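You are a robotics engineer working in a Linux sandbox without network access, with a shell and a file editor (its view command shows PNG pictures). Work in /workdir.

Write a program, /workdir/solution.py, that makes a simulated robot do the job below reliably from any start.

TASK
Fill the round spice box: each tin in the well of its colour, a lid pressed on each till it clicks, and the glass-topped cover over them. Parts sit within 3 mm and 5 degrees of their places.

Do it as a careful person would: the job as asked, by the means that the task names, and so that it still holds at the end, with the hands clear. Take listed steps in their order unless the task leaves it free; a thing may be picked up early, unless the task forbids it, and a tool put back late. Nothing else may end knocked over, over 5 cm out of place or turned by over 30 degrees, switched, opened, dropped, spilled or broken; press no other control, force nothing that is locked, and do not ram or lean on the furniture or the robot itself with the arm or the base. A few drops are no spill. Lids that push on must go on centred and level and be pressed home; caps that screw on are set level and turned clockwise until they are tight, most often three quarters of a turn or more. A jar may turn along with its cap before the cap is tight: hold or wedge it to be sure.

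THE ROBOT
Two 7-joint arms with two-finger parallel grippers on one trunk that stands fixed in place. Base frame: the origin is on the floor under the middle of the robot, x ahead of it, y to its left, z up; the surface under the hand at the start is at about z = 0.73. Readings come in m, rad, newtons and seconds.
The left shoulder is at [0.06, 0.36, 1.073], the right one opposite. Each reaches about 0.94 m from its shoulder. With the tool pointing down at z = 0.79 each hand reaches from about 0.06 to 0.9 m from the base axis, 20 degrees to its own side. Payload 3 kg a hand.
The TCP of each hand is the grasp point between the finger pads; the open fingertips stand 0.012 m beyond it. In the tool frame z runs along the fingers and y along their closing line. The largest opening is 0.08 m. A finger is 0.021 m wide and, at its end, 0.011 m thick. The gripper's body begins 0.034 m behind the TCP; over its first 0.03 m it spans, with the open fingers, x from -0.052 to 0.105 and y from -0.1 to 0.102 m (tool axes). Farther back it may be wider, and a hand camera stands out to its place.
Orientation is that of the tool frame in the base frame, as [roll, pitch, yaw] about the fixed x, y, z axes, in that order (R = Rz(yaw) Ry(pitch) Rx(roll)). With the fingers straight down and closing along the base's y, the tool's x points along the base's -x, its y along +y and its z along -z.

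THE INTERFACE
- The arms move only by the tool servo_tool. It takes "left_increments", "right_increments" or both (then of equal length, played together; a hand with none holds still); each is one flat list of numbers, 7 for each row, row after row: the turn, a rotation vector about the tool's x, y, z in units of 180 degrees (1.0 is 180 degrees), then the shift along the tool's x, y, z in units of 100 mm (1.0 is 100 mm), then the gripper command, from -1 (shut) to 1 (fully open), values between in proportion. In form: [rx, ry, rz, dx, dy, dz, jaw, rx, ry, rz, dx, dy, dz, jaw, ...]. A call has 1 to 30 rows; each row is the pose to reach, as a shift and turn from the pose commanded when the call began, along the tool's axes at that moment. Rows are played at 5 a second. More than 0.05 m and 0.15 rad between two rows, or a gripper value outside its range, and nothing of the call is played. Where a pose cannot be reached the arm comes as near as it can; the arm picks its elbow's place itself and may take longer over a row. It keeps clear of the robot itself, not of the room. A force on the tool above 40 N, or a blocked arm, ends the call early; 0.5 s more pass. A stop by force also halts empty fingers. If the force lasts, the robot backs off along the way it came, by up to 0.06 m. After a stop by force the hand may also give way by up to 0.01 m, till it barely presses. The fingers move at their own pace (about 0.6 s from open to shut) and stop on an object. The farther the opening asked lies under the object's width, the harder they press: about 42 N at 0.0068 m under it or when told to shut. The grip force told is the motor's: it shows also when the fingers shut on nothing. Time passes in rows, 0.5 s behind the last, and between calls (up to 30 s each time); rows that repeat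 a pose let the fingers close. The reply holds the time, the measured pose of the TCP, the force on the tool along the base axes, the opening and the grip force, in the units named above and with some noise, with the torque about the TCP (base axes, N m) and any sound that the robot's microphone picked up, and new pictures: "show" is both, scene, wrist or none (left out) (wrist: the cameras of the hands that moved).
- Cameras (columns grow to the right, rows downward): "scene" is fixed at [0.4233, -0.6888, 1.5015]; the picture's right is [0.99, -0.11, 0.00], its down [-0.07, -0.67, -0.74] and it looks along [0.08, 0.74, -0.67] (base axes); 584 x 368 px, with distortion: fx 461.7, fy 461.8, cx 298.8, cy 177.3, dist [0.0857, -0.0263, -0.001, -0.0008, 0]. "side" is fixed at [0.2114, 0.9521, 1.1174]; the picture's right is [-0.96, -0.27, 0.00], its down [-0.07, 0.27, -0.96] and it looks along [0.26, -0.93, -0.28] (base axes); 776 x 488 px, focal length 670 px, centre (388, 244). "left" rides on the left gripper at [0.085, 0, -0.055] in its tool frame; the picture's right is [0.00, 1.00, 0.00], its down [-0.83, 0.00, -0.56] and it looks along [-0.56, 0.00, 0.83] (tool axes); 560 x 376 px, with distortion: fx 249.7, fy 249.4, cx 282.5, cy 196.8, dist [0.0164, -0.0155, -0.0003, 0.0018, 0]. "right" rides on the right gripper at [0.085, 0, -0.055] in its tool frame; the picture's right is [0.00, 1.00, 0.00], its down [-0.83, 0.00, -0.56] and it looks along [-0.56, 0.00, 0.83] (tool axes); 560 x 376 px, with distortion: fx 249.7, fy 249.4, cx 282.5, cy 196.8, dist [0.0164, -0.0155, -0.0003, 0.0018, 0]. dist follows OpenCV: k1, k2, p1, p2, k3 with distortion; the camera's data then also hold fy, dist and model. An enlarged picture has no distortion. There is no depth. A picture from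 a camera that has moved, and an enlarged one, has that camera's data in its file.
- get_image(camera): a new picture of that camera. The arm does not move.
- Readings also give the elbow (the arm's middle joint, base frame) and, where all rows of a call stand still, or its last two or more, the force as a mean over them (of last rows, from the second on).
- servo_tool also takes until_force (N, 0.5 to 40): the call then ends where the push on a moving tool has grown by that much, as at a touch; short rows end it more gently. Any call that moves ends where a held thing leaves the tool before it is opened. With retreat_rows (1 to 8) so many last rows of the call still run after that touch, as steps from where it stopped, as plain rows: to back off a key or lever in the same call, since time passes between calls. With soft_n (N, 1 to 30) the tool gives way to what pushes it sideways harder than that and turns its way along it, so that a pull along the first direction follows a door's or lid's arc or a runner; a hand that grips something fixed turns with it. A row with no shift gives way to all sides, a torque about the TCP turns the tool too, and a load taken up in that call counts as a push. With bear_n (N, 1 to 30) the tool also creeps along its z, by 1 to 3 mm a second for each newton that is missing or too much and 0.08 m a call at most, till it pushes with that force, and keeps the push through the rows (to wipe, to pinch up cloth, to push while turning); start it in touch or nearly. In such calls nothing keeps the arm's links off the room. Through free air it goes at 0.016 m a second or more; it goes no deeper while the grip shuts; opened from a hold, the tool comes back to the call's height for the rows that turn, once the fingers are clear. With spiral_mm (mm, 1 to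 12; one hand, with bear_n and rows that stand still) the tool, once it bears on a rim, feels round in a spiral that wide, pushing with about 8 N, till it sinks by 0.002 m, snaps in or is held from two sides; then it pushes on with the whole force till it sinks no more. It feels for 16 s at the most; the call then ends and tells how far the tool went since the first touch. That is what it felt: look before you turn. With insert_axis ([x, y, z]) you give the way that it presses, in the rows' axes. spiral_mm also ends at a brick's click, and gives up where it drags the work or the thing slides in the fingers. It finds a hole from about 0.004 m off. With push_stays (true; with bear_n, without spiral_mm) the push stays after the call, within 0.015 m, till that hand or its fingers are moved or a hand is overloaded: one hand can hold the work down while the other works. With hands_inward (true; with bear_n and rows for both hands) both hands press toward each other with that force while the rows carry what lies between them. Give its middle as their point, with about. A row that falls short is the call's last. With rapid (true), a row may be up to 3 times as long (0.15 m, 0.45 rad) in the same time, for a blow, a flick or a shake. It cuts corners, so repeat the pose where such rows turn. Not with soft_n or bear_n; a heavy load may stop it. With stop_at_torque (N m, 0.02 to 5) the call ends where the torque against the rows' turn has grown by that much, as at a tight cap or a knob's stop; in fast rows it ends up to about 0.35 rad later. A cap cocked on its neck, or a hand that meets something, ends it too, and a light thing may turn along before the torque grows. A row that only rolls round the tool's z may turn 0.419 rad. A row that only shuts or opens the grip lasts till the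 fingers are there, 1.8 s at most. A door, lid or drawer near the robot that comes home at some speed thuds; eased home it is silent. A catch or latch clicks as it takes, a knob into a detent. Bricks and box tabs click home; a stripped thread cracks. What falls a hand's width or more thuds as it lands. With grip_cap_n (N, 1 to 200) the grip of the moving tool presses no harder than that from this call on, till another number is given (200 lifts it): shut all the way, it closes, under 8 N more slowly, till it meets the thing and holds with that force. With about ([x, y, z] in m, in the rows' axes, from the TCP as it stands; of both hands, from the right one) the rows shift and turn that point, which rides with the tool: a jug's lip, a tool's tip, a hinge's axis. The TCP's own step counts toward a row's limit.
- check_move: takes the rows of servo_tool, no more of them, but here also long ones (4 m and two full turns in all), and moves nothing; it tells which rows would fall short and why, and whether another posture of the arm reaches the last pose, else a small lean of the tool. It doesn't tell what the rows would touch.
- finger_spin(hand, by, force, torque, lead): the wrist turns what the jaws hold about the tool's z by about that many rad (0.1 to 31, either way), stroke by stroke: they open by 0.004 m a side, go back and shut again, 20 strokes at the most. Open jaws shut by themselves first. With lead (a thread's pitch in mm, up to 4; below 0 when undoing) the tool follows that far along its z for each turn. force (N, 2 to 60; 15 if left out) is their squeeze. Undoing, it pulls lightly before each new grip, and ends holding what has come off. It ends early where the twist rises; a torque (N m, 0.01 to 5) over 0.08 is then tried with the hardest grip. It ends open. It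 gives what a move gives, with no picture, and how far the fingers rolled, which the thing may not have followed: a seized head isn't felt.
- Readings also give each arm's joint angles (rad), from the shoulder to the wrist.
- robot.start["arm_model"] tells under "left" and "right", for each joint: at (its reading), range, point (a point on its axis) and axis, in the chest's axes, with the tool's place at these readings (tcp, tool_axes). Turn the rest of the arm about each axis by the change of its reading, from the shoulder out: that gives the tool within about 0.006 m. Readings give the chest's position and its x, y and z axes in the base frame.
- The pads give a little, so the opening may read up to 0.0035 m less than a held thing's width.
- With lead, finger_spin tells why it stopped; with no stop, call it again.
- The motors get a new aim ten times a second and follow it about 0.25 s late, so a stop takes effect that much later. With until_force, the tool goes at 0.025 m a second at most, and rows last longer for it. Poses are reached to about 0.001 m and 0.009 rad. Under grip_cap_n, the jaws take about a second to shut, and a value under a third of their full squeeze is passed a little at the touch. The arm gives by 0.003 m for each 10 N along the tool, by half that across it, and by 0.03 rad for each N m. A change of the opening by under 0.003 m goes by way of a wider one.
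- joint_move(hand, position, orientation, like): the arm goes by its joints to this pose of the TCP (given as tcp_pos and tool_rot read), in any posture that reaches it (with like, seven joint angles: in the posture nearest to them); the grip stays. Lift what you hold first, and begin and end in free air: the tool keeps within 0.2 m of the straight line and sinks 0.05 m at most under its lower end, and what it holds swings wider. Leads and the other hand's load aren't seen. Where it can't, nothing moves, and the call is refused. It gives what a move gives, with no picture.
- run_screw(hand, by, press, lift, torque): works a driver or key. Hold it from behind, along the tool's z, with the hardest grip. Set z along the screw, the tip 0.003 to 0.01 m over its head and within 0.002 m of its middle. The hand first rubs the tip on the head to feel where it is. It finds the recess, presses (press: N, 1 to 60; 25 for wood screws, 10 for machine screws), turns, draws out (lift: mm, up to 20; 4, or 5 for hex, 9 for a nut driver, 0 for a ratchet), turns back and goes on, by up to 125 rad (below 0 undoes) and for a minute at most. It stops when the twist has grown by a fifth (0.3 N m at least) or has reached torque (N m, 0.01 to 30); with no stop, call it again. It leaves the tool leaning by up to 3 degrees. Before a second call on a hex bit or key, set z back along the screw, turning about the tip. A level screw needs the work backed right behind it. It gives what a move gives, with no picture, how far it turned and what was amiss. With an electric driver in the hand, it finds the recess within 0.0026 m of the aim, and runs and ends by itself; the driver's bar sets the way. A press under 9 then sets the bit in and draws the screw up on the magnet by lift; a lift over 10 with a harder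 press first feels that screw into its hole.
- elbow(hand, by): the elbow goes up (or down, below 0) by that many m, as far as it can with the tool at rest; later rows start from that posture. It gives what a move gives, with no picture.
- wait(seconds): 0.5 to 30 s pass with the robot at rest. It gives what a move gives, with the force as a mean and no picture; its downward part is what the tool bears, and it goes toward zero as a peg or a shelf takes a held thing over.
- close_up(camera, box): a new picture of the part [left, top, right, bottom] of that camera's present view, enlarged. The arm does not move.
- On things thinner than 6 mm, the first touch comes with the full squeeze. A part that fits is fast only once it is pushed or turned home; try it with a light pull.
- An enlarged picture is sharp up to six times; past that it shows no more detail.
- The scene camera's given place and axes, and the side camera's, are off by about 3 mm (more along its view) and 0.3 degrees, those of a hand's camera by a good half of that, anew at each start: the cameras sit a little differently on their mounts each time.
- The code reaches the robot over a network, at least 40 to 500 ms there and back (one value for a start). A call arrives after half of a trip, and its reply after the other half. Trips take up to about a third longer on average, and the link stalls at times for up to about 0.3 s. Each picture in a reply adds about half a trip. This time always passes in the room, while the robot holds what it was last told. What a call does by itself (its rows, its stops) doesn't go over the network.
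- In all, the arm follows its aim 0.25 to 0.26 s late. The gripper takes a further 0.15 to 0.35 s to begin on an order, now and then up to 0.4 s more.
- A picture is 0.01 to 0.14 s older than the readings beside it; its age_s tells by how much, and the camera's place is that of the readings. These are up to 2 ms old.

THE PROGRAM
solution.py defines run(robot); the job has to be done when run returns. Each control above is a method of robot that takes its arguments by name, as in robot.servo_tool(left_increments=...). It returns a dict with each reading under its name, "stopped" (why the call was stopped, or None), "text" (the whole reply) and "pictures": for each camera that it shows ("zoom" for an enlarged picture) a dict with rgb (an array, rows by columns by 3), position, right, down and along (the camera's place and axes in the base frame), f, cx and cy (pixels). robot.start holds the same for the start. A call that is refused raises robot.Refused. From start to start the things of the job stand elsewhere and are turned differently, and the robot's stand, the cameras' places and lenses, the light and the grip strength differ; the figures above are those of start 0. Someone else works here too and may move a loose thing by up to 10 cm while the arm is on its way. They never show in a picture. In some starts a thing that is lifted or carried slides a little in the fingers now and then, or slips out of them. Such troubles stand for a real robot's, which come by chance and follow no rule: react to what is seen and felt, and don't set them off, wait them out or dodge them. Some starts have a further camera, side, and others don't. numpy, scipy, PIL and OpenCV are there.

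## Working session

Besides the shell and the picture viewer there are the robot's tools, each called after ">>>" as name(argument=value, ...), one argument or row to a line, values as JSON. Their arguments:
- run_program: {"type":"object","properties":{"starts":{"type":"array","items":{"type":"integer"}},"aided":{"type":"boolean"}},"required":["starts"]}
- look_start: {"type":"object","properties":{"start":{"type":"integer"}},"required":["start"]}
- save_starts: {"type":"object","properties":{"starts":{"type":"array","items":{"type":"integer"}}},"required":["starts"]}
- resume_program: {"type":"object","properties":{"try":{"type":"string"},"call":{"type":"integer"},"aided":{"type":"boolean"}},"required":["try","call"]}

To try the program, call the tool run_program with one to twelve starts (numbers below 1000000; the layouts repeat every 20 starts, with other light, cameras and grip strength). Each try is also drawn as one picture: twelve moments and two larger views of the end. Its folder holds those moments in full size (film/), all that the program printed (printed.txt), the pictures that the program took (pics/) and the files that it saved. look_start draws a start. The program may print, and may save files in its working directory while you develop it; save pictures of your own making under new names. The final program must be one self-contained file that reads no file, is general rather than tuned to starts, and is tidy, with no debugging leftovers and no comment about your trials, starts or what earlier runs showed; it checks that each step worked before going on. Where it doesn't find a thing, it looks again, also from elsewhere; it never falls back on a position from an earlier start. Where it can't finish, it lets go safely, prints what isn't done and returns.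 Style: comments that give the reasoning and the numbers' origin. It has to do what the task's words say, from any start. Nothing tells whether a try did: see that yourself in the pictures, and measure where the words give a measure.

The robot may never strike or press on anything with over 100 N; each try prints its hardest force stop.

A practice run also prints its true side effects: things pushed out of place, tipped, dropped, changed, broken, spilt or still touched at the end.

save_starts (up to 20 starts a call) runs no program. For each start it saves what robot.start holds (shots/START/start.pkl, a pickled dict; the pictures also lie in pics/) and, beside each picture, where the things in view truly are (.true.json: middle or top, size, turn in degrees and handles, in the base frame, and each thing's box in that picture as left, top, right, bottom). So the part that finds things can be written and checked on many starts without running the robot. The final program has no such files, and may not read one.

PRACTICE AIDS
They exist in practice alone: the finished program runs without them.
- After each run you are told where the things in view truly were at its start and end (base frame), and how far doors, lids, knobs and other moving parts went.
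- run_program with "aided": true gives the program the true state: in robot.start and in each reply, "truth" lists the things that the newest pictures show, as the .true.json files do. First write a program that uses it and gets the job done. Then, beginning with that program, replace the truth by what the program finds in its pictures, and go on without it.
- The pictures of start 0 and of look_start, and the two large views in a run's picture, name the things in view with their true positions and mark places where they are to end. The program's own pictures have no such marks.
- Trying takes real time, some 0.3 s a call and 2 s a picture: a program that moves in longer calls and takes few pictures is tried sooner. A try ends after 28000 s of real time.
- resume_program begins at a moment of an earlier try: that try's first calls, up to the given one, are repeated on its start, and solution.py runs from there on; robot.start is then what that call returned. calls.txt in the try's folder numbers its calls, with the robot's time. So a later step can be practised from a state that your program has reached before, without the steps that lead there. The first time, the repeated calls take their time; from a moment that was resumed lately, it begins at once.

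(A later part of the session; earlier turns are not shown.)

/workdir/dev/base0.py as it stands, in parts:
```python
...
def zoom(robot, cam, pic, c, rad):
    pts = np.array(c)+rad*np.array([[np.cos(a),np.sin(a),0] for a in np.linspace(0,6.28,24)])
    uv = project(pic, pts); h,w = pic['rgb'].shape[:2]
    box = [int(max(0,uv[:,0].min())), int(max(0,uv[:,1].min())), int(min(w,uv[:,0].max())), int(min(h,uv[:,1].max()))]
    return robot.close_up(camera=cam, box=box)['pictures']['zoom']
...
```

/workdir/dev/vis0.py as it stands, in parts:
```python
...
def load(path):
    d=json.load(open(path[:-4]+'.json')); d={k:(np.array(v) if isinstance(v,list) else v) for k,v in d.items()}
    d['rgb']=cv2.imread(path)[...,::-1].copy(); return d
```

```bash
cd /workdir; tail -n 110 runs/035_start199/calls.txt | cut -c1-220; ls runs/035_start199/pics | tail -40; cat dev/build.sh; cat dev/final.sh
```

```text
264 560.8 s get_image
265 563.4 s servo_tool
266 563.9 s get_image
267 567.8 s servo_tool
268 570.0 s servo_tool
269 570.6 s get_image
270 580.7 s check_move
271 584.2 s servo_tool
272 584.6 s close_up
273 589.4 s servo_tool
274 592.0 s servo_tool
275 594.0 s servo_tool
276 597.8 s servo_tool
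277 598.3 s get_image
278 600.6 s servo_tool
279 601.1 s get_image
280 605.3 s servo_tool
281 608.2 s servo_tool
282 608.7 s get_image
283 611.3 s servo_tool
284 611.8 s get_image
285 614.8 s servo_tool
286 615.3 s get_image
287 618.7 s servo_tool
288 619.2 s get_image
289 621.3 s servo_tool
290 621.8 s get_image
291 625.1 s servo_tool
292 628.0 s servo_tool
293 628.5 s get_image
294 632.3 s servo_tool
295 635.9 s servo_tool
296 636.4 s get_image
297 640.3 s servo_tool
298 642.5 s servo_tool
299 643.0 s get_image
300 653.4 s check_move
301 657.3 s servo_tool
302 657.7 s close_up
303 663.0 s servo_tool
304 665.1 s servo_tool
305 667.0 s servo_tool
306 671.0 s servo_tool
307 671.5 s get_image
308 673.7 s servo_tool
309 674.2 s get_image
310 678.5 s servo_tool
311 681.5 s servo_tool
312 682.0 s get_image
313 684.7 s servo_tool
314 685.1 s get_image
315 688.0 s servo_tool
316 688.5 s get_image
317 691.9 s servo_tool
318 692.4 s get_image
319 695.7 s servo_tool
320 698.5 s servo_tool
321 699.0 s get_image
322 701.9 s servo_tool
323 705.3 s servo_tool
324 708.8 s servo_tool
325 709.2 s get_image
326 712.8 s servo_tool
327 716.3 s servo_tool
328 716.8 s get_image
329 720.4 s servo_tool
330 722.5 s servo_tool
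331 723.0 s get_image
332 733.1 s check_move
333 735.3 s servo_tool
334 739.3 s servo_tool
335 739.8 s close_up
336 744.9 s servo_tool
337 746.8 s servo_tool
338 748.9 s servo_tool
339 753.1 s servo_tool
340 753.5 s get_image
341 755.7 s servo_tool
342 756.2 s get_image
343 760.3 s servo_tool
344 763.4 s servo_tool
345 763.9 s get_image
346 766.5 s servo_tool
347 767.0 s get_image
348 770.0 s servo_tool
349 770.4 s get_image
350 773.9 s servo_tool
351 774.4 s get_image
352 777.8 s servo_tool
353 780.8 s servo_tool
354 781.4 s get_image
355 784.5 s servo_tool
356 788.1 s servo_tool
357 791.4 s servo_tool
358 791.8 s get_image
359 795.4 s servo_tool
360 798.8 s servo_tool
361 799.3 s get_image
362 802.8 s servo_tool
363 805.0 s servo_tool
364 805.4 s get_image
365 816.0 s check_move
366 818.2 s servo_tool
367 822.1 s servo_tool
368 822.5 s close_up
369 827.4 s servo_tool
370 829.8 s servo_tool
371 831.8 s servo_tool
372 833.4 s servo_tool
373 837.4 s servo_tool
357_left.json
357_left.png
359_left.json
359_left.png
361_left.json
361_left.png
363_right.json
363_right.png
367_right.json
367_right.png
371_right.json
371_right.png
374_right.json
374_right.png
377_right.json
377_right.png
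382_zoom.json
382_zoom.png
387_left.json
387_left.png
389_left.json
389_left.png
392_left.json
392_left.png
394_left.json
394_left.png
396_left.json
396_left.png
398_right.json
398_right.png
402_right.json
402_right.png
406_right.json
406_right.png
409_right.json
409_right.png
412_right.json
412_right.png
416_zoom.json
416_zoom.png
#!/bin/sh
# dev build: parts + dev hooks
cd /workdir/dev; cat p0_head.py p1_vision.py p2_motion.py p3_job.py p9_dev.py > ../solution.py; python3 -m py_compile ../solution.py && wc -l ../solution.py
#!/bin/sh
cd /workdir/dev; cat p0_head.py p1_vision.py p2_motion.py p3_job.py | grep -vE '^\s*note\(' > ../solution.py; python3 -m py_compile ../solution.py && wc -l ../solution.py
```

View /workdir/runs/035_start199/film.png

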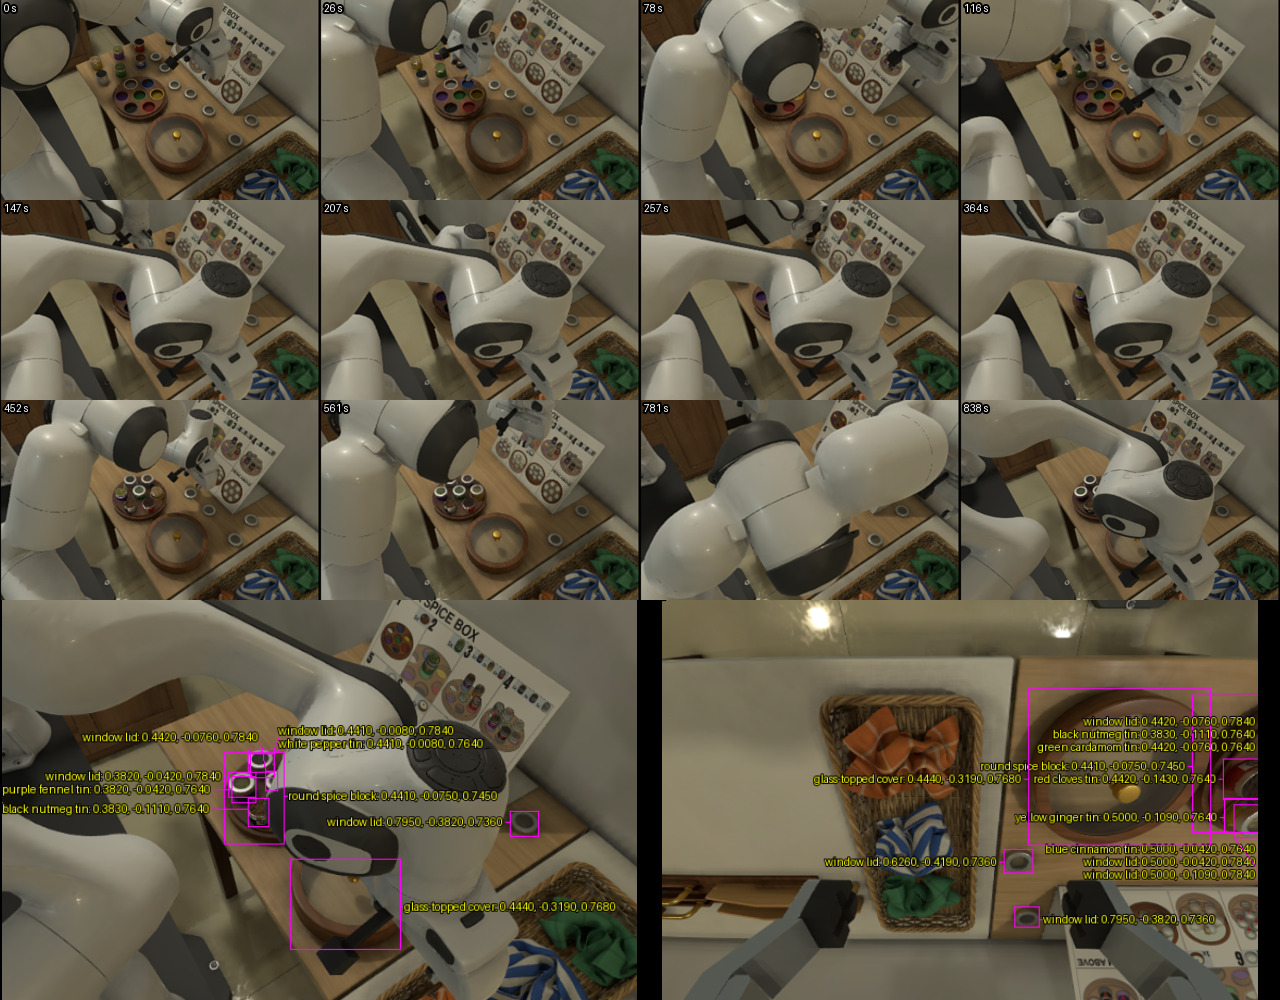

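```bash
cd /workdir; cat dev/p9_dev.py; cat dev/t46.py; cat dev/t51.py; cat dev/ed.py; sh dev/build.sh
```

```text
# ---- dev hooks
import pickle as _pk, time as _time
_T, _N, _LINES, _LOUD = [0.0], [0], [], [False]
def note(*a):
    def f(x):
        if isinstance(x, np.ndarray): return '[' + ' '.join(f'{v:.3f}' if abs(x).max() < 1 and a[0] == 'grip' else f'{v:.2f}' for v in x) + ']'
        return f'{x:.2f}' if isinstance(x, (float, np.floating)) else str(x)
    line = ' '.join([f'{_T[0]:.0f}', f'#{_N[0]}', *map(f, a)]); _LINES.append(line)
    if _LOUD[0]: print(line)
class _Rec:
    def __init__(s, robot):
        s.r, s.start, s.Refused, s.log = robot, robot.start, robot.Refused, []
        s.log.append(('start', {}, s.strip(robot.start)))
    def strip(s, r):
        r = dict(r)
        r['pictures'] = {k: dict(p, rgb=cv2.imencode('.png', p['rgb'])[1]) for k, p in (r.get('pictures') or {}).items()}
        return r
    def __getattr__(s, n):
        def call(**kw):
            r = getattr(s.r, n)(**kw); _T[0] = r.get('time', _T[0]) or _T[0]
            s.log.append((n, kw, s.strip(r))); _N[0] += 1
            for l in r['text'].split('\n'):
                if l.startswith('heard') and 'snap' not in l: note('HEARD', l)
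            return r
        return call
_run = run
def run(robot):
    if type(robot).__name__ == 'Replay': return _run(robot)
    rec = _Rec(robot); t0 = _time.time()
    try: _run(rec)
    finally:
        open('notes.txt', 'w').write('\n'.join(_LINES) + '\n')
        _pk.dump(rec.log, open('log.pkl', 'wb'))
        print(f'troubles {sum("TROUBLE" in l for l in _LINES)} calls {len(rec.log)} pictures {sum(len(l[2]["pictures"]) for l in rec.log)} real {_time.time()-t0:.0f}s cpu {_time.process_time():.0f}s')
import sys,pickle,numpy as np
np.set_printoptions(precision=2,suppress=True,linewidth=200)
log=pickle.load(open(f'runs/{sys.argv[1]}/log.pkl','rb'))
a,b=int(sys.argv[2]),int(sys.argv[3]); h=sys.argv[4]
for i,(n,kw,r) in enumerate(log[a:b],a):
    if h+'_tcp_pos' in r and (n!='servo_tool' or h+'_increments' in kw) and n not in('get_image','close_up'):
        t=[l for l in r['text'].split('\n') if 'reach' in l or 'limit' in l or 'end' in l]
        print(i,n,np.array(r[h+'_tcp_pos']),np.degrees(r[h+'_tool_rot']).round(),np.array(r[h+'_joint angles']),r.get('stopped'),' '.join(t)[:200])
    elif n=='check_move': print(i,n,r['text'][:200].replace('\n',' | '))
# plan all grips and setting yaws from each layout's first survey
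from replay import *
from multiprocessing import Pool
import os
def one(d):
    cv2.setNumThreads(1)
    S=loadsrc('p0_head','p1_vision','p2_motion','p3_job'); S.note=lambda *a:None
    f=f'/workdir/dev/first_{d}.pkl'
    R=Replay(d); j=S.Job(R)
    if not os.path.exists(f):
        try: j.back_off(); j.prepare(); j.survey()
        except End as e: return d+' '+str(e)
        T=j.table
        pickle.dump(dict(z=T.z,block=T.block,card=T.card,surroundings=T.surroundings,edges=T.edges,wells=[vars(w) for w in T.wells],parts=[vars(p) for p in T.parts]),open(f,'wb'))
    m=pickle.load(open(f,'rb')); T=j.table=S.Table()
    for k in 'z block card surroundings edges'.split(): setattr(T,k,m[k])
    T.wells=[S.Well(**w) for w in m['wells']]; T.parts=[S.Part(**p) for p in m['parts']]
    j.in_reach=lambda *a:True; out=[]
    while T.parts:
        p=j.next_part()
        try: arm,pose=j.choose_grip(p,S.STEEPEST[p.kind])
        except S.Trouble: out.append('NOGRIP'); T.parts.remove(p); continue
        gap=S.clearance(T.obstacles(p),pose,S.WIDTH[p.kind]+S.PLAY)
        well=j.well_for(p); T.parts.remove(p); lean=min(pose[4],0) if pose[4]>S.UPRIGHT else pose[4]
        pose=S.Job.grip_pose(p,pose[3],lean) if lean!=pose[4] else pose
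        arm.aim=pose; arm.load=S.Load(p,(p.top-pose[:3])@S.attitude(*pose[3:]),lean,pose)
        yaw=j.setting_yaw(arm,well); sp=arm.load.pose_over(j.seat(p.kind,well),yaw)
        g2=S.clearance(T.obstacles(well),sp,S.WIDTH[p.kind]+S.RELEASE); arm.load=None
        if well: setattr(well,p.kind,True)
        out.append(f'{p.kind[0]}{gap*1000:.0f}/{g2*1000:.0f}({np.degrees(yaw):.0f})')
    return d[-3:]+' '+' '.join(out)
ds='019_start100 029_start21 029_start22 029_start23 031_start24 031_start25 030_start26 030_start27 030_start28 031_start29 031_start30 031_start31 031_start32 019_start113 019_start115 018_start99'.split()
with Pool(2) as P:
    for r in P.imap(one,ds): print(r,flush=True)
def sub(s,old,new):
    assert s.count(old)==1,(s.count(old),old); return s.replace(old,new)
def span(s,a,b,new):
    i=s.index(a); j=s.index(b,i); return s[:i]+new+s[j:]
1623 ../solution.py
```

View /workdir/runs/035_start199/pics/416_zoom.png

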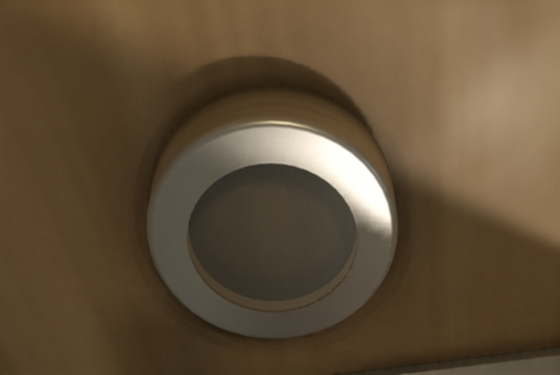

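View /workdir/runs/035_start199/pics/398_right.png

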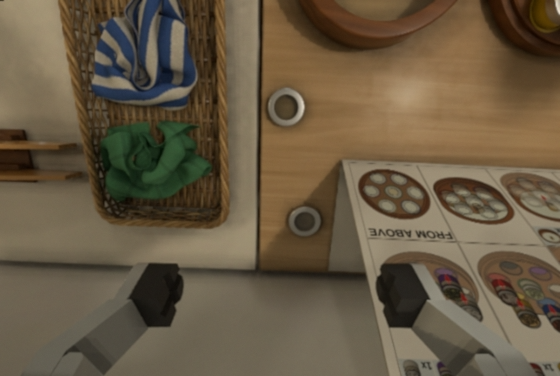

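>>> run_program(
  starts=[199,185,191,194],
  aided=true,
)

```text
start 199: the program ran to its end; ended at 620 s after 290 calls; force stops 0; side effects: none; picture: runs/036_start199/film.png
truly, at the start (base frame, m): round spice block middle [0.441, -0.075, 0.745], turned -90.0 degrees; green cardamom tin middle [0.446, 0.088, 0.752], turned -122.0 degrees; red cloves tin middle [0.593, 0.182, 0.752], turned -154.0 degrees; yellow ginger tin middle [0.382, 0.189, 0.752], turned -77.0 degrees; blue cinnamon tin middle [0.544, 0.088, 0.752], turned -78.0 degrees; white pepper tin middle [0.365, 0.095, 0.752], turned 135.0 degrees; purple fennel tin middle [0.489, 0.188, 0.752], turned -176.0 degrees; black nutmeg tin middle [0.738, 0.144, 0.752], turned -29.0 degrees; glass-topped cover middle [0.444, -0.319, 0.768], turned -97.0 degrees; window lid middle [0.622, 0.089, 0.736], turned 97.0 degrees; window lid middle [0.618, 0.01, 0.736], turned 88.0 degrees; window lid middle [0.596, -0.093, 0.736], turned 105.0 degrees; window lid middle [0.624, -0.165, 0.736], turned 0.0 degrees; window lid middle [0.631, -0.271, 0.736], turned -65.0 degrees; window lid middle [0.732, -0.391, 0.736], turned 41.0 degrees; window lid middle [0.626, -0.419, 0.736], turned 62.0 degrees
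truly, at the end (base frame, m): round spice block middle [0.441, -0.075, 0.745], turned -90.0 degrees; green cardamom tin middle [0.442, -0.076, 0.764], turned -122.0 degrees; red cloves tin middle [0.442, -0.143, 0.764], turned -114.0 degrees; yellow ginger tin middle [0.5, -0.109, 0.764], turned -116.0 degrees; blue cinnamon tin middle [0.5, -0.042, 0.764], turned -79.0 degrees; white pepper tin middle [0.44, -0.008, 0.764], turned 165.0 degrees; purple fennel tin middle [0.382, -0.042, 0.764], turned 150.0 degrees; black nutmeg tin middle [0.382, -0.11, 0.764], turned 21.0 degrees; glass-topped cover middle [0.44, -0.075, 0.79], turned -97.0 degrees; window lid middle [0.442, -0.076, 0.784], turned 102.0 degrees; window lid middle [0.44, -0.008, 0.784], turned -3.0 degrees; window lid middle [0.5, -0.042, 0.784], turned 145.0 degrees; window lid middle [0.382, -0.042, 0.784], turned 30.0 degrees; window lid middle [0.5, -0.109, 0.784], turned -100.0 degrees; window lid middle [0.382, -0.11, 0.784], turned -5.0 degrees; window lid middle [0.442, -0.143, 0.784], turned 32.0 degrees
troubles 0 calls 291 pictures 69 real 480s cpu 36s

start 185: the program ran to its end; ended at 676 s after 395 calls; force stops 0; side effects: none; picture: runs/036_start185/film.png
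truly, at the start (base frame, m): round spice block middle [0.502, 0.04, 0.745], turned -87.0 degrees; green cardamom tin middle [0.502, 0.197, 0.752], turned -109.0 degrees; red cloves tin middle [0.811, 0.252, 0.752], turned 10.0 degrees; yellow ginger tin middle [0.424, 0.309, 0.752], turned 114.0 degrees; blue cinnamon tin middle [0.602, 0.199, 0.752], turned -88.0 degrees; white pepper tin middle [0.422, 0.231, 0.752], turned 146.0 degrees; purple fennel tin middle [0.514, 0.284, 0.752], turned -96.0 degrees; black nutmeg tin middle [0.662, 0.295, 0.752], turned -62.0 degrees; glass-topped cover middle [0.479, -0.216, 0.768], turned 172.0 degrees; window lid middle [0.682, 0.192, 0.736], turned 96.0 degrees; window lid middle [0.661, 0.109, 0.736], turned 82.0 degrees; window lid middle [0.658, 0.034, 0.736], turned 95.0 degrees; window lid middle [0.673, -0.062, 0.736], turned 91.0 degrees; window lid middle [0.662, -0.146, 0.736], turned -125.0 degrees; window lid middle [0.824, -0.261, 0.736], turned 172.0 degrees; window lid middle [0.664, -0.293, 0.736], turned 120.0 degrees
truly, at the end (base frame, m): round spice block middle [0.502, 0.04, 0.745], turned -87.0 degrees; green cardamom tin middle [0.502, 0.039, 0.764], turned -109.0 degrees; red cloves tin middle [0.505, -0.028, 0.764], turned 122.0 degrees; yellow ginger tin middle [0.562, 0.009, 0.764], turned 47.0 degrees; blue cinnamon tin middle [0.559, 0.077, 0.764], turned -88.0 degrees; white pepper tin middle [0.498, 0.107, 0.764], turned 120.0 degrees; purple fennel tin middle [0.44, 0.07, 0.764], turned -131.0 degrees; black nutmeg tin middle [0.445, 0.002, 0.764], turned -62.0 degrees; glass-topped cover middle [0.501, 0.04, 0.79], turned 172.0 degrees; window lid middle [0.502, 0.039, 0.784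], turned 66.0 degrees; window lid middle [0.498, 0.107, 0.784], turned 92.0 degrees; window lid middle [0.559, 0.077, 0.784], turned 126.0 degrees; window lid middle [0.44, 0.07, 0.784], turned 106.0 degrees; window lid middle [0.562, 0.009, 0.784], turned -156.0 degrees; window lid middle [0.445, 0.002, 0.784], turned -178.0 degrees; window lid middle [0.505, -0.028, 0.784], turned 170.0 degrees
Looking again: the hand touched something beside a lid
Looking again: the cover slipped out of the right hand
troubles 2 calls 396 pictures 99 real 569s cpu 62s

start 191: the program ran to its end; ended at 606 s after 333 calls; force stops 0; side effects: none; picture: runs/036_start191/film.png
truly, at the start (base frame, m): round spice block middle [0.447, 0.092, 0.745], turned -98.0 degrees; green cardamom tin middle [0.464, 0.286, 0.752], turned -158.0 degrees; red cloves tin middle [0.619, 0.328, 0.752], turned -108.0 degrees; yellow ginger tin middle [0.357, 0.359, 0.752], turned -92.0 degrees; blue cinnamon tin middle [0.56, 0.252, 0.752], turned -94.0 degrees; white pepper tin middle [0.386, 0.265, 0.752], turned 119.0 degrees; purple fennel tin middle [0.649, 0.252, 0.752], turned -21.0 degrees; black nutmeg tin middle [0.543, 0.334, 0.752], turned 155.0 degrees; glass-topped cover middle [0.473, -0.158, 0.768], turned -93.0 degrees; window lid middle [0.73, 0.341, 0.736], turned 95.0 degrees; window lid middle [0.612, 0.178, 0.736], turned 87.0 degrees; window lid middle [0.633, 0.097, 0.736], turned -123.0 degrees; window lid middle [0.626, 0.015, 0.736], turned 98.0 degrees; window lid middle [0.635, -0.076, 0.736], turned 109.0 degrees; window lid middle [0.642, -0.151, 0.736], turned 92.0 degrees; window lid middle [0.725, -0.254, 0.736], turned 96.0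 degrees
truly, at the end (base frame, m): round spice block middle [0.447, 0.092, 0.745], turned -98.0 degrees; green cardamom tin middle [0.446, 0.092, 0.764], turned -158.0 degrees; red cloves tin middle [0.438, 0.025, 0.764], turned -73.0 degrees; yellow ginger tin middle [0.5, 0.051, 0.764], turned -137.0 degrees; blue cinnamon tin middle [0.51, 0.118, 0.764], turned -94.0 degrees; white pepper tin middle [0.456, 0.159, 0.764], turned 139.0 degrees; purple fennel tin middle [0.393, 0.134, 0.764], turned -67.0 degrees; black nutmeg tin middle [0.384, 0.067, 0.764], turned 155.0 degrees; glass-topped cover middle [0.447, 0.093, 0.79], turned -93.0 degrees; window lid middle [0.446, 0.092, 0.784], turned 120.0 degrees; window lid middle [0.456, 0.159, 0.784], turned 58.0 degrees; window lid middle [0.393, 0.134, 0.784], turned -177.0 degrees; window lid middle [0.51, 0.118, 0.784], turned 113.0 degrees; window lid middle [0.384, 0.067, 0.784], turned 99.0 degrees; window lid middle [0.5, 0.051, 0.784], turned 53.0 degrees; window lid middle [0.438, 0.025, 0.784], turned 97.0 degrees
Looking again: the fingers didn't close on a lid
troubles 1 calls 334 pictures 81 real 494s cpu 50s

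start 194: the program ran to its end; ended at 635 s after 364 calls; force stops 0; side effects: none; picture: runs/036_start194/film.png
truly, at the start (base frame, m): round spice block middle [0.503, 0.083, 0.745], turned -86.0 degrees; green cardamom tin middle [0.506, 0.263, 0.752], turned -134.0 degrees; red cloves tin middle [0.682, 0.328, 0.752], turned -101.0 degrees; yellow ginger tin middle [0.416, 0.328, 0.752], turned 37.0 degrees; blue cinnamon tin middle [0.58, 0.244, 0.752], turned -83.0 degrees; white pepper tin middle [0.41, 0.247, 0.752], turned -69.0 degrees; purple fennel tin middle [0.752, 0.324, 0.752], turned 178.0 degrees; black nutmeg tin middle [0.596, 0.34, 0.752], turned 125.0 degrees; glass-topped cover middle [0.515, -0.167, 0.768], turned 89.0 degrees; window lid middle [0.678, 0.258, 0.736], turned 97.0 degrees; window lid middle [0.673, 0.167, 0.736], turned 109.0 degrees; window lid middle [0.671, 0.083, 0.736], turned 48.0 degrees; window lid middle [0.672, 0.005, 0.736], turned 86.0 degrees; window lid middle [0.671, -0.064, 0.736], turned 94.0 degrees; window lid middle [0.67, -0.182, 0.736], turned -71.0 degrees; window lid middle [0.787, -0.242, 0.736], turned -37.0 degrees
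truly, at the end (base frame, m): round spice block middle [0.503, 0.083, 0.745], turned -86.0 degrees; green cardamom tin middle [0.503, 0.083, 0.764], turned -133.0 degrees; red cloves tin middle [0.509, 0.015, 0.764], turned -60.0 degrees; yellow ginger tin middle [0.565, 0.054, 0.764], turned -13.0 degrees; blue cinnamon tin middle [0.56, 0.121, 0.764], turned -83.0 degrees; white pepper tin middle [0.499, 0.151, 0.764], turned -94.0 degrees; purple fennel tin middle [0.442, 0.113, 0.764], turned 172.0 degrees; black nutmeg tin middle [0.448, 0.045, 0.764], turned 125.0 degrees; glass-topped cover middle [0.504, 0.083, 0.79], turned 89.0 degrees; window lid middle [0.503, 0.083, 0.784], turned 73.0 degrees; window lid middle [0.499, 0.151, 0.784], turned 49.0 degrees; window lid middle [0.56, 0.121, 0.784], turned 3.0 degrees; window lid middle [0.442, 0.113, 0.784], turned 106.0 degrees; window lid middle [0.565, 0.054, 0.784], turned 51.0 degrees; window lid middle [0.448, 0.045, 0.784], turned 18.0 degrees; window lid middle [0.509, 0.015, 0.784], turned -74.0 degrees
Looking again: a tin is no longer where it was seen
Looking again: a lid has tipped in the fingers
troubles 2 calls 365 pictures 95 real 539s cpu 66s
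```

```bash
cd /workdir; grep -n close_up runs/035_start199/calls.txt | tail -8; cat > solution.py <<'E'
def run(robot):
    print(robot.start["text"])
    for cam in ("right", "scene"):
        robot.get_image(camera=cam)
    try: robot.get_image(camera="side")
    except Exception as e: print(e)
    r = robot.wait(seconds=1); print(r["text"])
E
python3 - <<'E'
import json,glob,numpy as np
from scipy.spatial.transform import Rotation
CAMERA_AT = np.array([0.085, 0.0, -0.055])
CAMERA_AXES = np.array([[0, 1, 0], [-0.8277, 0, -0.5612], [-0.5612, 0, 0.8277]]).T
for f in sorted(glob.glob('/workdir/runs/035_start199/pics/*zoom.json'))[-8:]:
    j=json.load(open(f))
    A=np.array([j['right'],j['down'],j['along']]).T@CAMERA_AXES.T
    at=np.array(j['position'])-A@CAMERA_AT
    print(f[-13:],at.round(4),np.degrees([np.arctan2(-A[0,1],A[1,1]),-np.arcsin(A[2,0])]).round(1))
E
```

```text
227:227 484.0 s close_up
233:233 497.3 s close_up
240:240 510.9 s close_up
243:243 518.2 s close_up
272:272 584.6 s close_up
302:302 657.7 s close_up
335:335 739.8 s close_up
368:368 822.5 s close_up
266_zoom.json [ 0.6266 -0.271   0.8228] [-0. -0.]
272_zoom.json [ 0.4999 -0.1093  0.8399] [-34.7  -0.1]
280_zoom.json [ 0.4994 -0.1079  0.8421] [-35.2   0.4]
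283_zoom.json [ 0.7297 -0.3922  0.8297] [84.8  2.8]
314_zoom.json [ 0.7945 -0.3848  0.8614] [74.8 20. ]
346_zoom.json [ 0.7928 -0.3828  0.8685] [70.  25.9]
382_zoom.json [ 0.7942 -0.3818  0.8685] [69.9 25.8]
416_zoom.json [ 0.7926 -0.3825  0.8595] [80.1 20.2]
```

>>> resume_program(
  try="035_start199",
  call=370,
  aided=true,
)

```text
start 199: the program ran to its end; ended at 820 s after 4 calls; force stops 0; side effects: none; picture: runs/037_start199/film.png
truly, at the start (base frame, m): round spice block middle [0.441, -0.075, 0.745], turned -90.0 degrees; green cardamom tin middle [0.446, 0.088, 0.752], turned -122.0 degrees; red cloves tin middle [0.593, 0.182, 0.752], turned -154.0 degrees; yellow ginger tin middle [0.382, 0.189, 0.752], turned -77.0 degrees; blue cinnamon tin middle [0.544, 0.088, 0.752], turned -78.0 degrees; white pepper tin middle [0.365, 0.095, 0.752], turned 135.0 degrees; purple fennel tin middle [0.489, 0.188, 0.752], turned -176.0 degrees; black nutmeg tin middle [0.738, 0.144, 0.752], turned -29.0 degrees; glass-topped cover middle [0.444, -0.319, 0.768], turned -97.0 degrees; window lid middle [0.622, 0.089, 0.736], turned 97.0 degrees; window lid middle [0.618, 0.01, 0.736], turned 88.0 degrees; window lid middle [0.596, -0.093, 0.736], turned 105.0 degrees; window lid middle [0.624, -0.165, 0.736], turned 0.0 degrees; window lid middle [0.631, -0.271, 0.736], turned -65.0 degrees; window lid middle [0.732, -0.391, 0.736], turned 41.0 degrees; window lid middle [0.626, -0.419, 0.736], turned 62.0 degrees
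truly, at the end (base frame, m): round spice block middle [0.441, -0.075, 0.745], turned -90.0 degrees; green cardamom tin middle [0.441, -0.076, 0.764], turned -121.0 degrees; red cloves tin middle [0.441, -0.143, 0.764], turned -114.0 degrees; yellow ginger tin middle [0.5, -0.109, 0.764], turned -113.0 degrees; blue cinnamon tin middle [0.5, -0.041, 0.764], turned -81.0 degrees; white pepper tin middle [0.442, -0.008, 0.764], turned 105.0 degrees; purple fennel tin middle [0.382, -0.041, 0.764], turned 149.0 degrees; black nutmeg tin middle [0.382, -0.109, 0.764], turned 26.0 degrees; glass-topped cover middle [0.444, -0.319, 0.768], turned -97.0 degrees; window lid middle [0.443, -0.077, 0.788], turned 98.0 degrees; window lid middle [0.443, -0.006, 0.788], turned -3.0 degrees; window lid middle [0.5, -0.041, 0.784], turned 90.0 degrees; window lid middle [0.382, -0.043, 0.788], turned 30.0 degrees; window lid middle [0.5, -0.109, 0.784], turned -91.0 degrees; window lid middle [0.796, -0.382, 0.736], turned 38.0 degrees; window lid middle [0.626, -0.419, 0.736], turned 62.0 degrees
time: 815.8
left_tcp_pos: [0.3714, 0.5197, 1.0431]
left_tool_rot: [-3.136, -0.028, 3.131]
left_contact_force: [0.5, -0.1, 1.1]
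left_moment: [0.01, 0.01, -0.02]
left_gripper_width: 0.0797
left_finger_force: 0.1
left_joint angles: [-0.038, -0.627, -0.415, 2.69, -0.278, 1.082, -0.253]
left_elbow: [-0.0636, 0.3891, 1.3711]
right_tcp_pos: [0.7966, -0.3826, 0.7529]
right_tool_rot: [3.134, 0.351, -1.745]
right_contact_force: [0.6, 0.2, -0.6]
right_moment: [-0.01, 0.01, 0.0]
right_gripper_width: 0.063
right_finger_force: 0.0
right_joint angles: [-0.56, 1.182, 0.653, 1.309, -0.344, 0.813, -1.417]
right_elbow: [0.3576, -0.4866, 1.132]
right joints allow a turn about the tool's z of: [4.014, -2.443]
chest position: [0.0001, -0.0001, 1.0732]
chest axes: [[1.0, 0.0, -0.0001], [0.0, 1.0, 0.0], [0.0001, 0.0, 1.0]]
stopped in row 8 (right hand): the force on the tool changed by as much as was asked; the commanded pose now lies on the row's line, as far along as the tool got
time: 819.8
left_tcp_pos: [0.3713, 0.5198, 1.0431]
left_tool_rot: [-3.136, -0.028, 3.131]
left_contact_force: [-0.6, 1.1, -0.8]
left_mean force: [0.16, 0.16, -0.07]
left_moment: [-0.02, 0.0, 0.03]
left_gripper_width: 0.0797
left_finger_force: 0.0
left_joint angles: [-0.038, -0.627, -0.415, 2.69, -0.278, 1.082, -0.253]
left_elbow: [-0.0636, 0.3891, 1.3711]
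right_tcp_pos: [0.7967, -0.3828, 0.7534]
right_tool_rot: [3.134, 0.353, -1.745]
right_contact_force: [0.4, 0.1, -0.1]
right_mean force: [0.05, 0.0, -0.04]
right_moment: [0.0, -0.01, 0.01]
right_gripper_width: 0.063
right_finger_force: 0.0
right_joint angles: [-0.562, 1.182, 0.654, 1.309, -0.344, 0.813, -1.417]
right_elbow: [0.3555, -0.4862, 1.1298]
chest position: [0.0, -0.0001, 1.0732]
chest axes: [[1.0, 0.0, 0.0], [0.0, 1.0, 0.0], [0.0, 0.0, 1.0]]
```

```bash
cd /workdir; ls runs/037_start199/pics; sed -n 238,252p runs/035_start199/calls.txt; python3 - <<'E'
from PIL import Image
import glob
fs=sorted(glob.glob('/workdir/runs/037_start199/pics/*.png'))
ims=[Image.open(f) for f in fs[-3:]]
W=sum(i.width for i in ims);H=max(i.height for i in ims)
o=Image.new('RGB',(W,H));x=0
for i in ims:o.paste(i,(x,0));x+=i.width
o.save('/workdir/dev/v.png');print(fs[-3:])
E
```

```text
421_right.json
421_right.png
422_scene.json
422_scene.png
423_side.json
423_side.png
238 508.8 s servo_tool
239 510.5 s servo_tool
240 510.9 s close_up
241 512.4 s check_move
242 517.8 s servo_tool
243 518.2 s close_up
244 521.9 s servo_tool
245 524.2 s servo_tool
246 526.2 s servo_tool
247 530.1 s servo_tool
248 530.6 s get_image
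249 532.8 s servo_tool
250 533.3 s get_image
251 537.3 s servo_tool
252 540.4 s servo_tool
['/workdir/runs/037_start199/pics/421_right.png', '/workdir/runs/037_start199/pics/422_scene.png', '/workdir/runs/037_start199/pics/423_side.png']
```

View /workdir/dev/v.png

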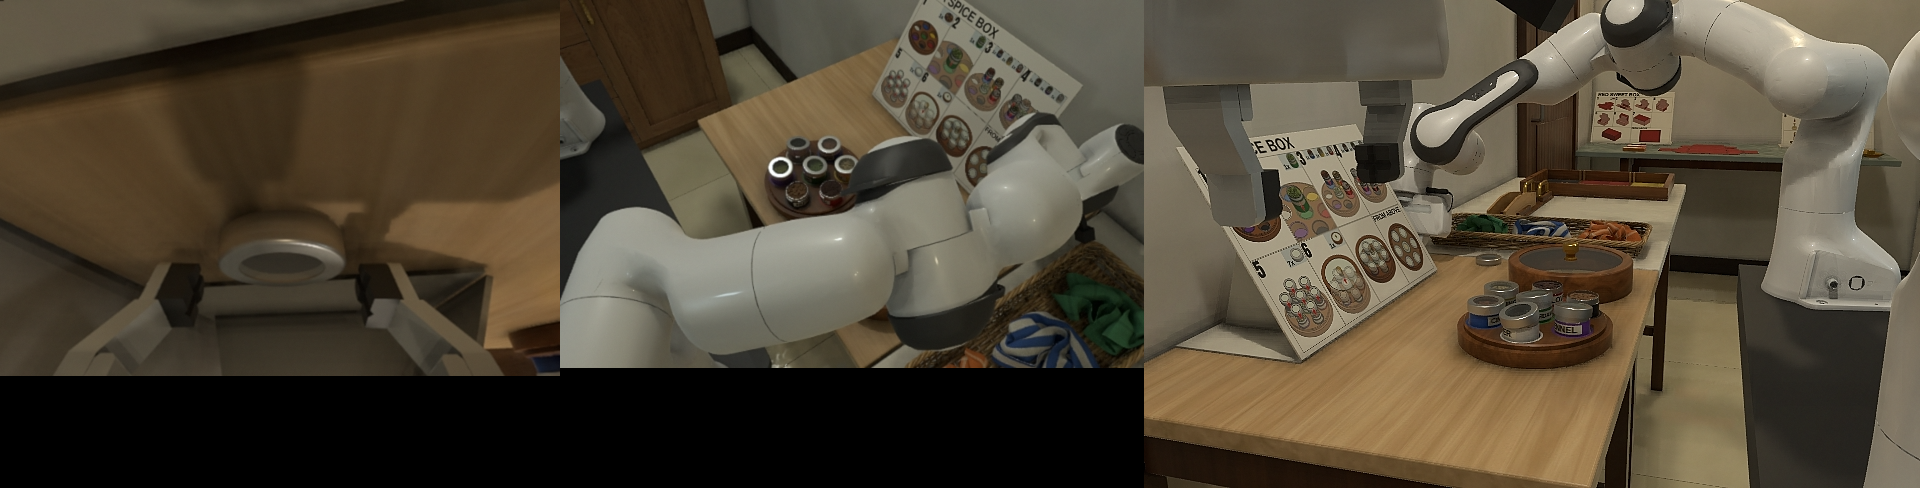

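```bash
cd /workdir; cat > solution.py <<'E'
import numpy as np
from scipy.spatial.transform import Rotation
np.set_printoptions(precision=4, suppress=True)
def run(robot):
    s = robot.start
    print(s["stopped"], s["right_tcp_pos"], s["right_tool_rot"], s["right_contact_force"], s["right_moment"])
    robot.get_image(camera="right")
    jaw = s["right_gripper_width"] / 0.04 - 1
    r = robot.servo_tool(right_increments=[0,0,0,0,0,0,jaw]*12, bear_n=8, push_stays=True)
    F, M = [], []
    for k in range(8):
        r = robot.wait(seconds=0.5); F.append(r["right_contact_force"]); M.append(r["right_moment"])
    F, M = np.mean(F,0), np.mean(M,0); at = np.array(r["right_tcp_pos"])
    A = Rotation.from_euler("xyz", r["right_tool_rot"]).as_matrix()
    p = np.cross(F, M) / (F@F); d = F/np.linalg.norm(F)
    print("at", at, "F", F, "M", M)
    for t in (-0.02,0,0.02,0.04,0.06,0.08,0.12): print("  line", at+p+t*d, "tool", (p+t*d)@A)
    robot.get_image(camera="right"); robot.get_image(camera="scene")
    try: robot.close_up(camera="side", box=[200,130,420,270])
    except Exception as e: print(e)
E
```

```text
(no output)
```

>>> resume_program(
  try="035_start199",
  call=370,
  aided=true,
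)

```text
start 199: the program ran to its end; ended at 834 s after 13 calls; force stops 0; side effects: tl basket is still touched; picture: runs/038_start199/film.png
truly, at the start (base frame, m): round spice block middle [0.441, -0.075, 0.745], turned -90.0 degrees; green cardamom tin middle [0.446, 0.088, 0.752], turned -122.0 degrees; red cloves tin middle [0.593, 0.182, 0.752], turned -154.0 degrees; yellow ginger tin middle [0.382, 0.189, 0.752], turned -77.0 degrees; blue cinnamon tin middle [0.544, 0.088, 0.752], turned -78.0 degrees; white pepper tin middle [0.365, 0.095, 0.752], turned 135.0 degrees; purple fennel tin middle [0.489, 0.188, 0.752], turned -176.0 degrees; black nutmeg tin middle [0.738, 0.144, 0.752], turned -29.0 degrees; glass-topped cover middle [0.444, -0.319, 0.768], turned -97.0 degrees; window lid middle [0.622, 0.089, 0.736], turned 97.0 degrees; window lid middle [0.618, 0.01, 0.736], turned 88.0 degrees; window lid middle [0.596, -0.093, 0.736], turned 105.0 degrees; window lid middle [0.624, -0.165, 0.736], turned 0.0 degrees; window lid middle [0.631, -0.271, 0.736], turned -65.0 degrees; window lid middle [0.732, -0.391, 0.736], turned 41.0 degrees; window lid middle [0.626, -0.419, 0.736], turned 62.0 degrees
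truly, at the end (base frame, m): round spice block middle [0.441, -0.075, 0.745], turned -90.0 degrees; green cardamom tin middle [0.441, -0.076, 0.764], turned -121.0 degrees; red cloves tin middle [0.441, -0.143, 0.764], turned -114.0 degrees; yellow ginger tin middle [0.5, -0.109, 0.764], turned -113.0 degrees; blue cinnamon tin middle [0.5, -0.041, 0.764], turned -81.0 degrees; white pepper tin middle [0.442, -0.008, 0.764], turned 105.0 degrees; purple fennel tin middle [0.382, -0.041, 0.764], turned 149.0 degrees; black nutmeg tin middle [0.382, -0.109, 0.764], turned 26.0 degrees; glass-topped cover middle [0.444, -0.319, 0.768], turned -97.0 degrees; window lid middle [0.443, -0.077, 0.788], turned 98.0 degrees; window lid middle [0.443, -0.006, 0.788], turned -3.0 degrees; window lid middle [0.5, -0.041, 0.784], turned 90.0 degrees; window lid middle [0.382, -0.043, 0.788], turned 30.0 degrees; window lid middle [0.5, -0.109, 0.784], turned -91.0 degrees; window lid middle [0.796, -0.382, 0.736], turned 38.0 degrees; window lid middle [0.626, -0.419, 0.736], turned 62.0 degrees
stopped in row 8 (right hand): the force on the tool changed by as much as was asked; the commanded pose now lies on the row's line, as far along as the tool got [0.7966, -0.3826, 0.7529] [3.134, 0.351, -1.745] [0.6, 0.2, -0.6] [-0.01, 0.01, 0.0]
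at [ 0.7978 -0.3795  0.7467] F [-0.425  1.25   7.875] M [-0.9312  0.1713 -0.0525]
  line [ 0.7767 -0.498   0.7441] tool [ 0.1149  0.0004 -0.036 ]
  line [ 0.7756 -0.4949  0.7638] tool [ 0.1059  0.002  -0.0537]
  line [ 0.7746 -0.4917  0.7835] tool [ 0.0968  0.0037 -0.0715]
  line [ 0.7735 -0.4886  0.8033] tool [ 0.0878  0.0054 -0.0892]
  line [ 0.7724 -0.4855  0.823 ] tool [ 0.0787  0.007  -0.107 ]
  line [ 0.7714 -0.4823  0.8427] tool [ 0.0697  0.0087 -0.1248]
  line [ 0.7692 -0.4761  0.8822] tool [ 0.0516  0.012  -0.1603]
```

>>> resume_program(
  try="035_start199",
  call=245,
  aided=true,
)

```text
start 199: the program ran to its end; ended at 531 s after 13 calls; force stops 0; side effects: sp lid6 is still touched; picture: runs/039_start199/film.png
truly, at the start (base frame, m): round spice block middle [0.441, -0.075, 0.745], turned -90.0 degrees; green cardamom tin middle [0.446, 0.088, 0.752], turned -122.0 degrees; red cloves tin middle [0.593, 0.182, 0.752], turned -154.0 degrees; yellow ginger tin middle [0.382, 0.189, 0.752], turned -77.0 degrees; blue cinnamon tin middle [0.544, 0.088, 0.752], turned -78.0 degrees; white pepper tin middle [0.365, 0.095, 0.752], turned 135.0 degrees; purple fennel tin middle [0.489, 0.188, 0.752], turned -176.0 degrees; black nutmeg tin middle [0.738, 0.144, 0.752], turned -29.0 degrees; glass-topped cover middle [0.444, -0.319, 0.768], turned -97.0 degrees; window lid middle [0.622, 0.089, 0.736], turned 97.0 degrees; window lid middle [0.618, 0.01, 0.736], turned 88.0 degrees; window lid middle [0.596, -0.093, 0.736], turned 105.0 degrees; window lid middle [0.624, -0.165, 0.736], turned 0.0 degrees; window lid middle [0.631, -0.271, 0.736], turned -65.0 degrees; window lid middle [0.732, -0.391, 0.736], turned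 41.0 degrees; window lid middle [0.626, -0.419, 0.736], turned 62.0 degrees
truly, at the end (base frame, m): round spice block middle [0.441, -0.075, 0.745], turned -90.0 degrees; green cardamom tin middle [0.441, -0.076, 0.764], turned -121.0 degrees; red cloves tin middle [0.441, -0.143, 0.764], turned -114.0 degrees; yellow ginger tin middle [0.5, -0.109, 0.764], turned -113.0 degrees; blue cinnamon tin middle [0.5, -0.041, 0.764], turned -81.0 degrees; white pepper tin middle [0.442, -0.008, 0.764], turned 105.0 degrees; purple fennel tin middle [0.382, -0.041, 0.764], turned 149.0 degrees; black nutmeg tin middle [0.382, -0.109, 0.764], turned 26.0 degrees; glass-topped cover middle [0.444, -0.319, 0.768], turned -97.0 degrees; window lid middle [0.443, -0.077, 0.788], turned 98.0 degrees; window lid middle [0.443, -0.006, 0.788], turned -3.0 degrees; window lid middle [0.5, -0.041, 0.784], turned 90.0 degrees; window lid middle [0.382, -0.043, 0.788], turned 30.0 degrees; window lid middle [0.5, -0.109, 0.784], turned -91.0 degrees; window lid middle [0.797, -0.382, 0.736], turned 38.0 degrees; window lid middle [0.626, -0.419, 0.736], turned 62.0 degrees
stopped in row 8 (right hand): the force on the tool changed by as much as was asked; the commanded pose now lies on the row's line, as far along as the tool got [0.7328, -0.391, 0.7541] [3.14, 0.049, -1.661] [0.2, -0.5, 0.3] [0.0, -0.03, 0.02]
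at [ 0.7337 -0.3907  0.7529] F [-1.8125 -0.7625  7.425 ] M [-0.0063 -0.2787 -0.0213]
  line [ 0.7738 -0.3902  0.742 ] tool [-0.0037 -0.0398  0.0114]
  line [ 0.7691 -0.3921  0.7614] tool [-0.0022 -0.0354 -0.0081]
  line [ 0.7643 -0.3941  0.7807] tool [-0.0007 -0.0311 -0.0275]
  line [ 0.7596 -0.3961  0.8   ] tool [ 0.0007 -0.0267 -0.047 ]
  line [ 0.7549 -0.3981  0.8194] tool [ 0.0022 -0.0224 -0.0665]
  line [ 0.7502 -0.4001  0.8387] tool [ 0.0036 -0.018  -0.0859]
  line [ 0.7407 -0.4041  0.8774] tool [ 0.0065 -0.0093 -0.1249]
```

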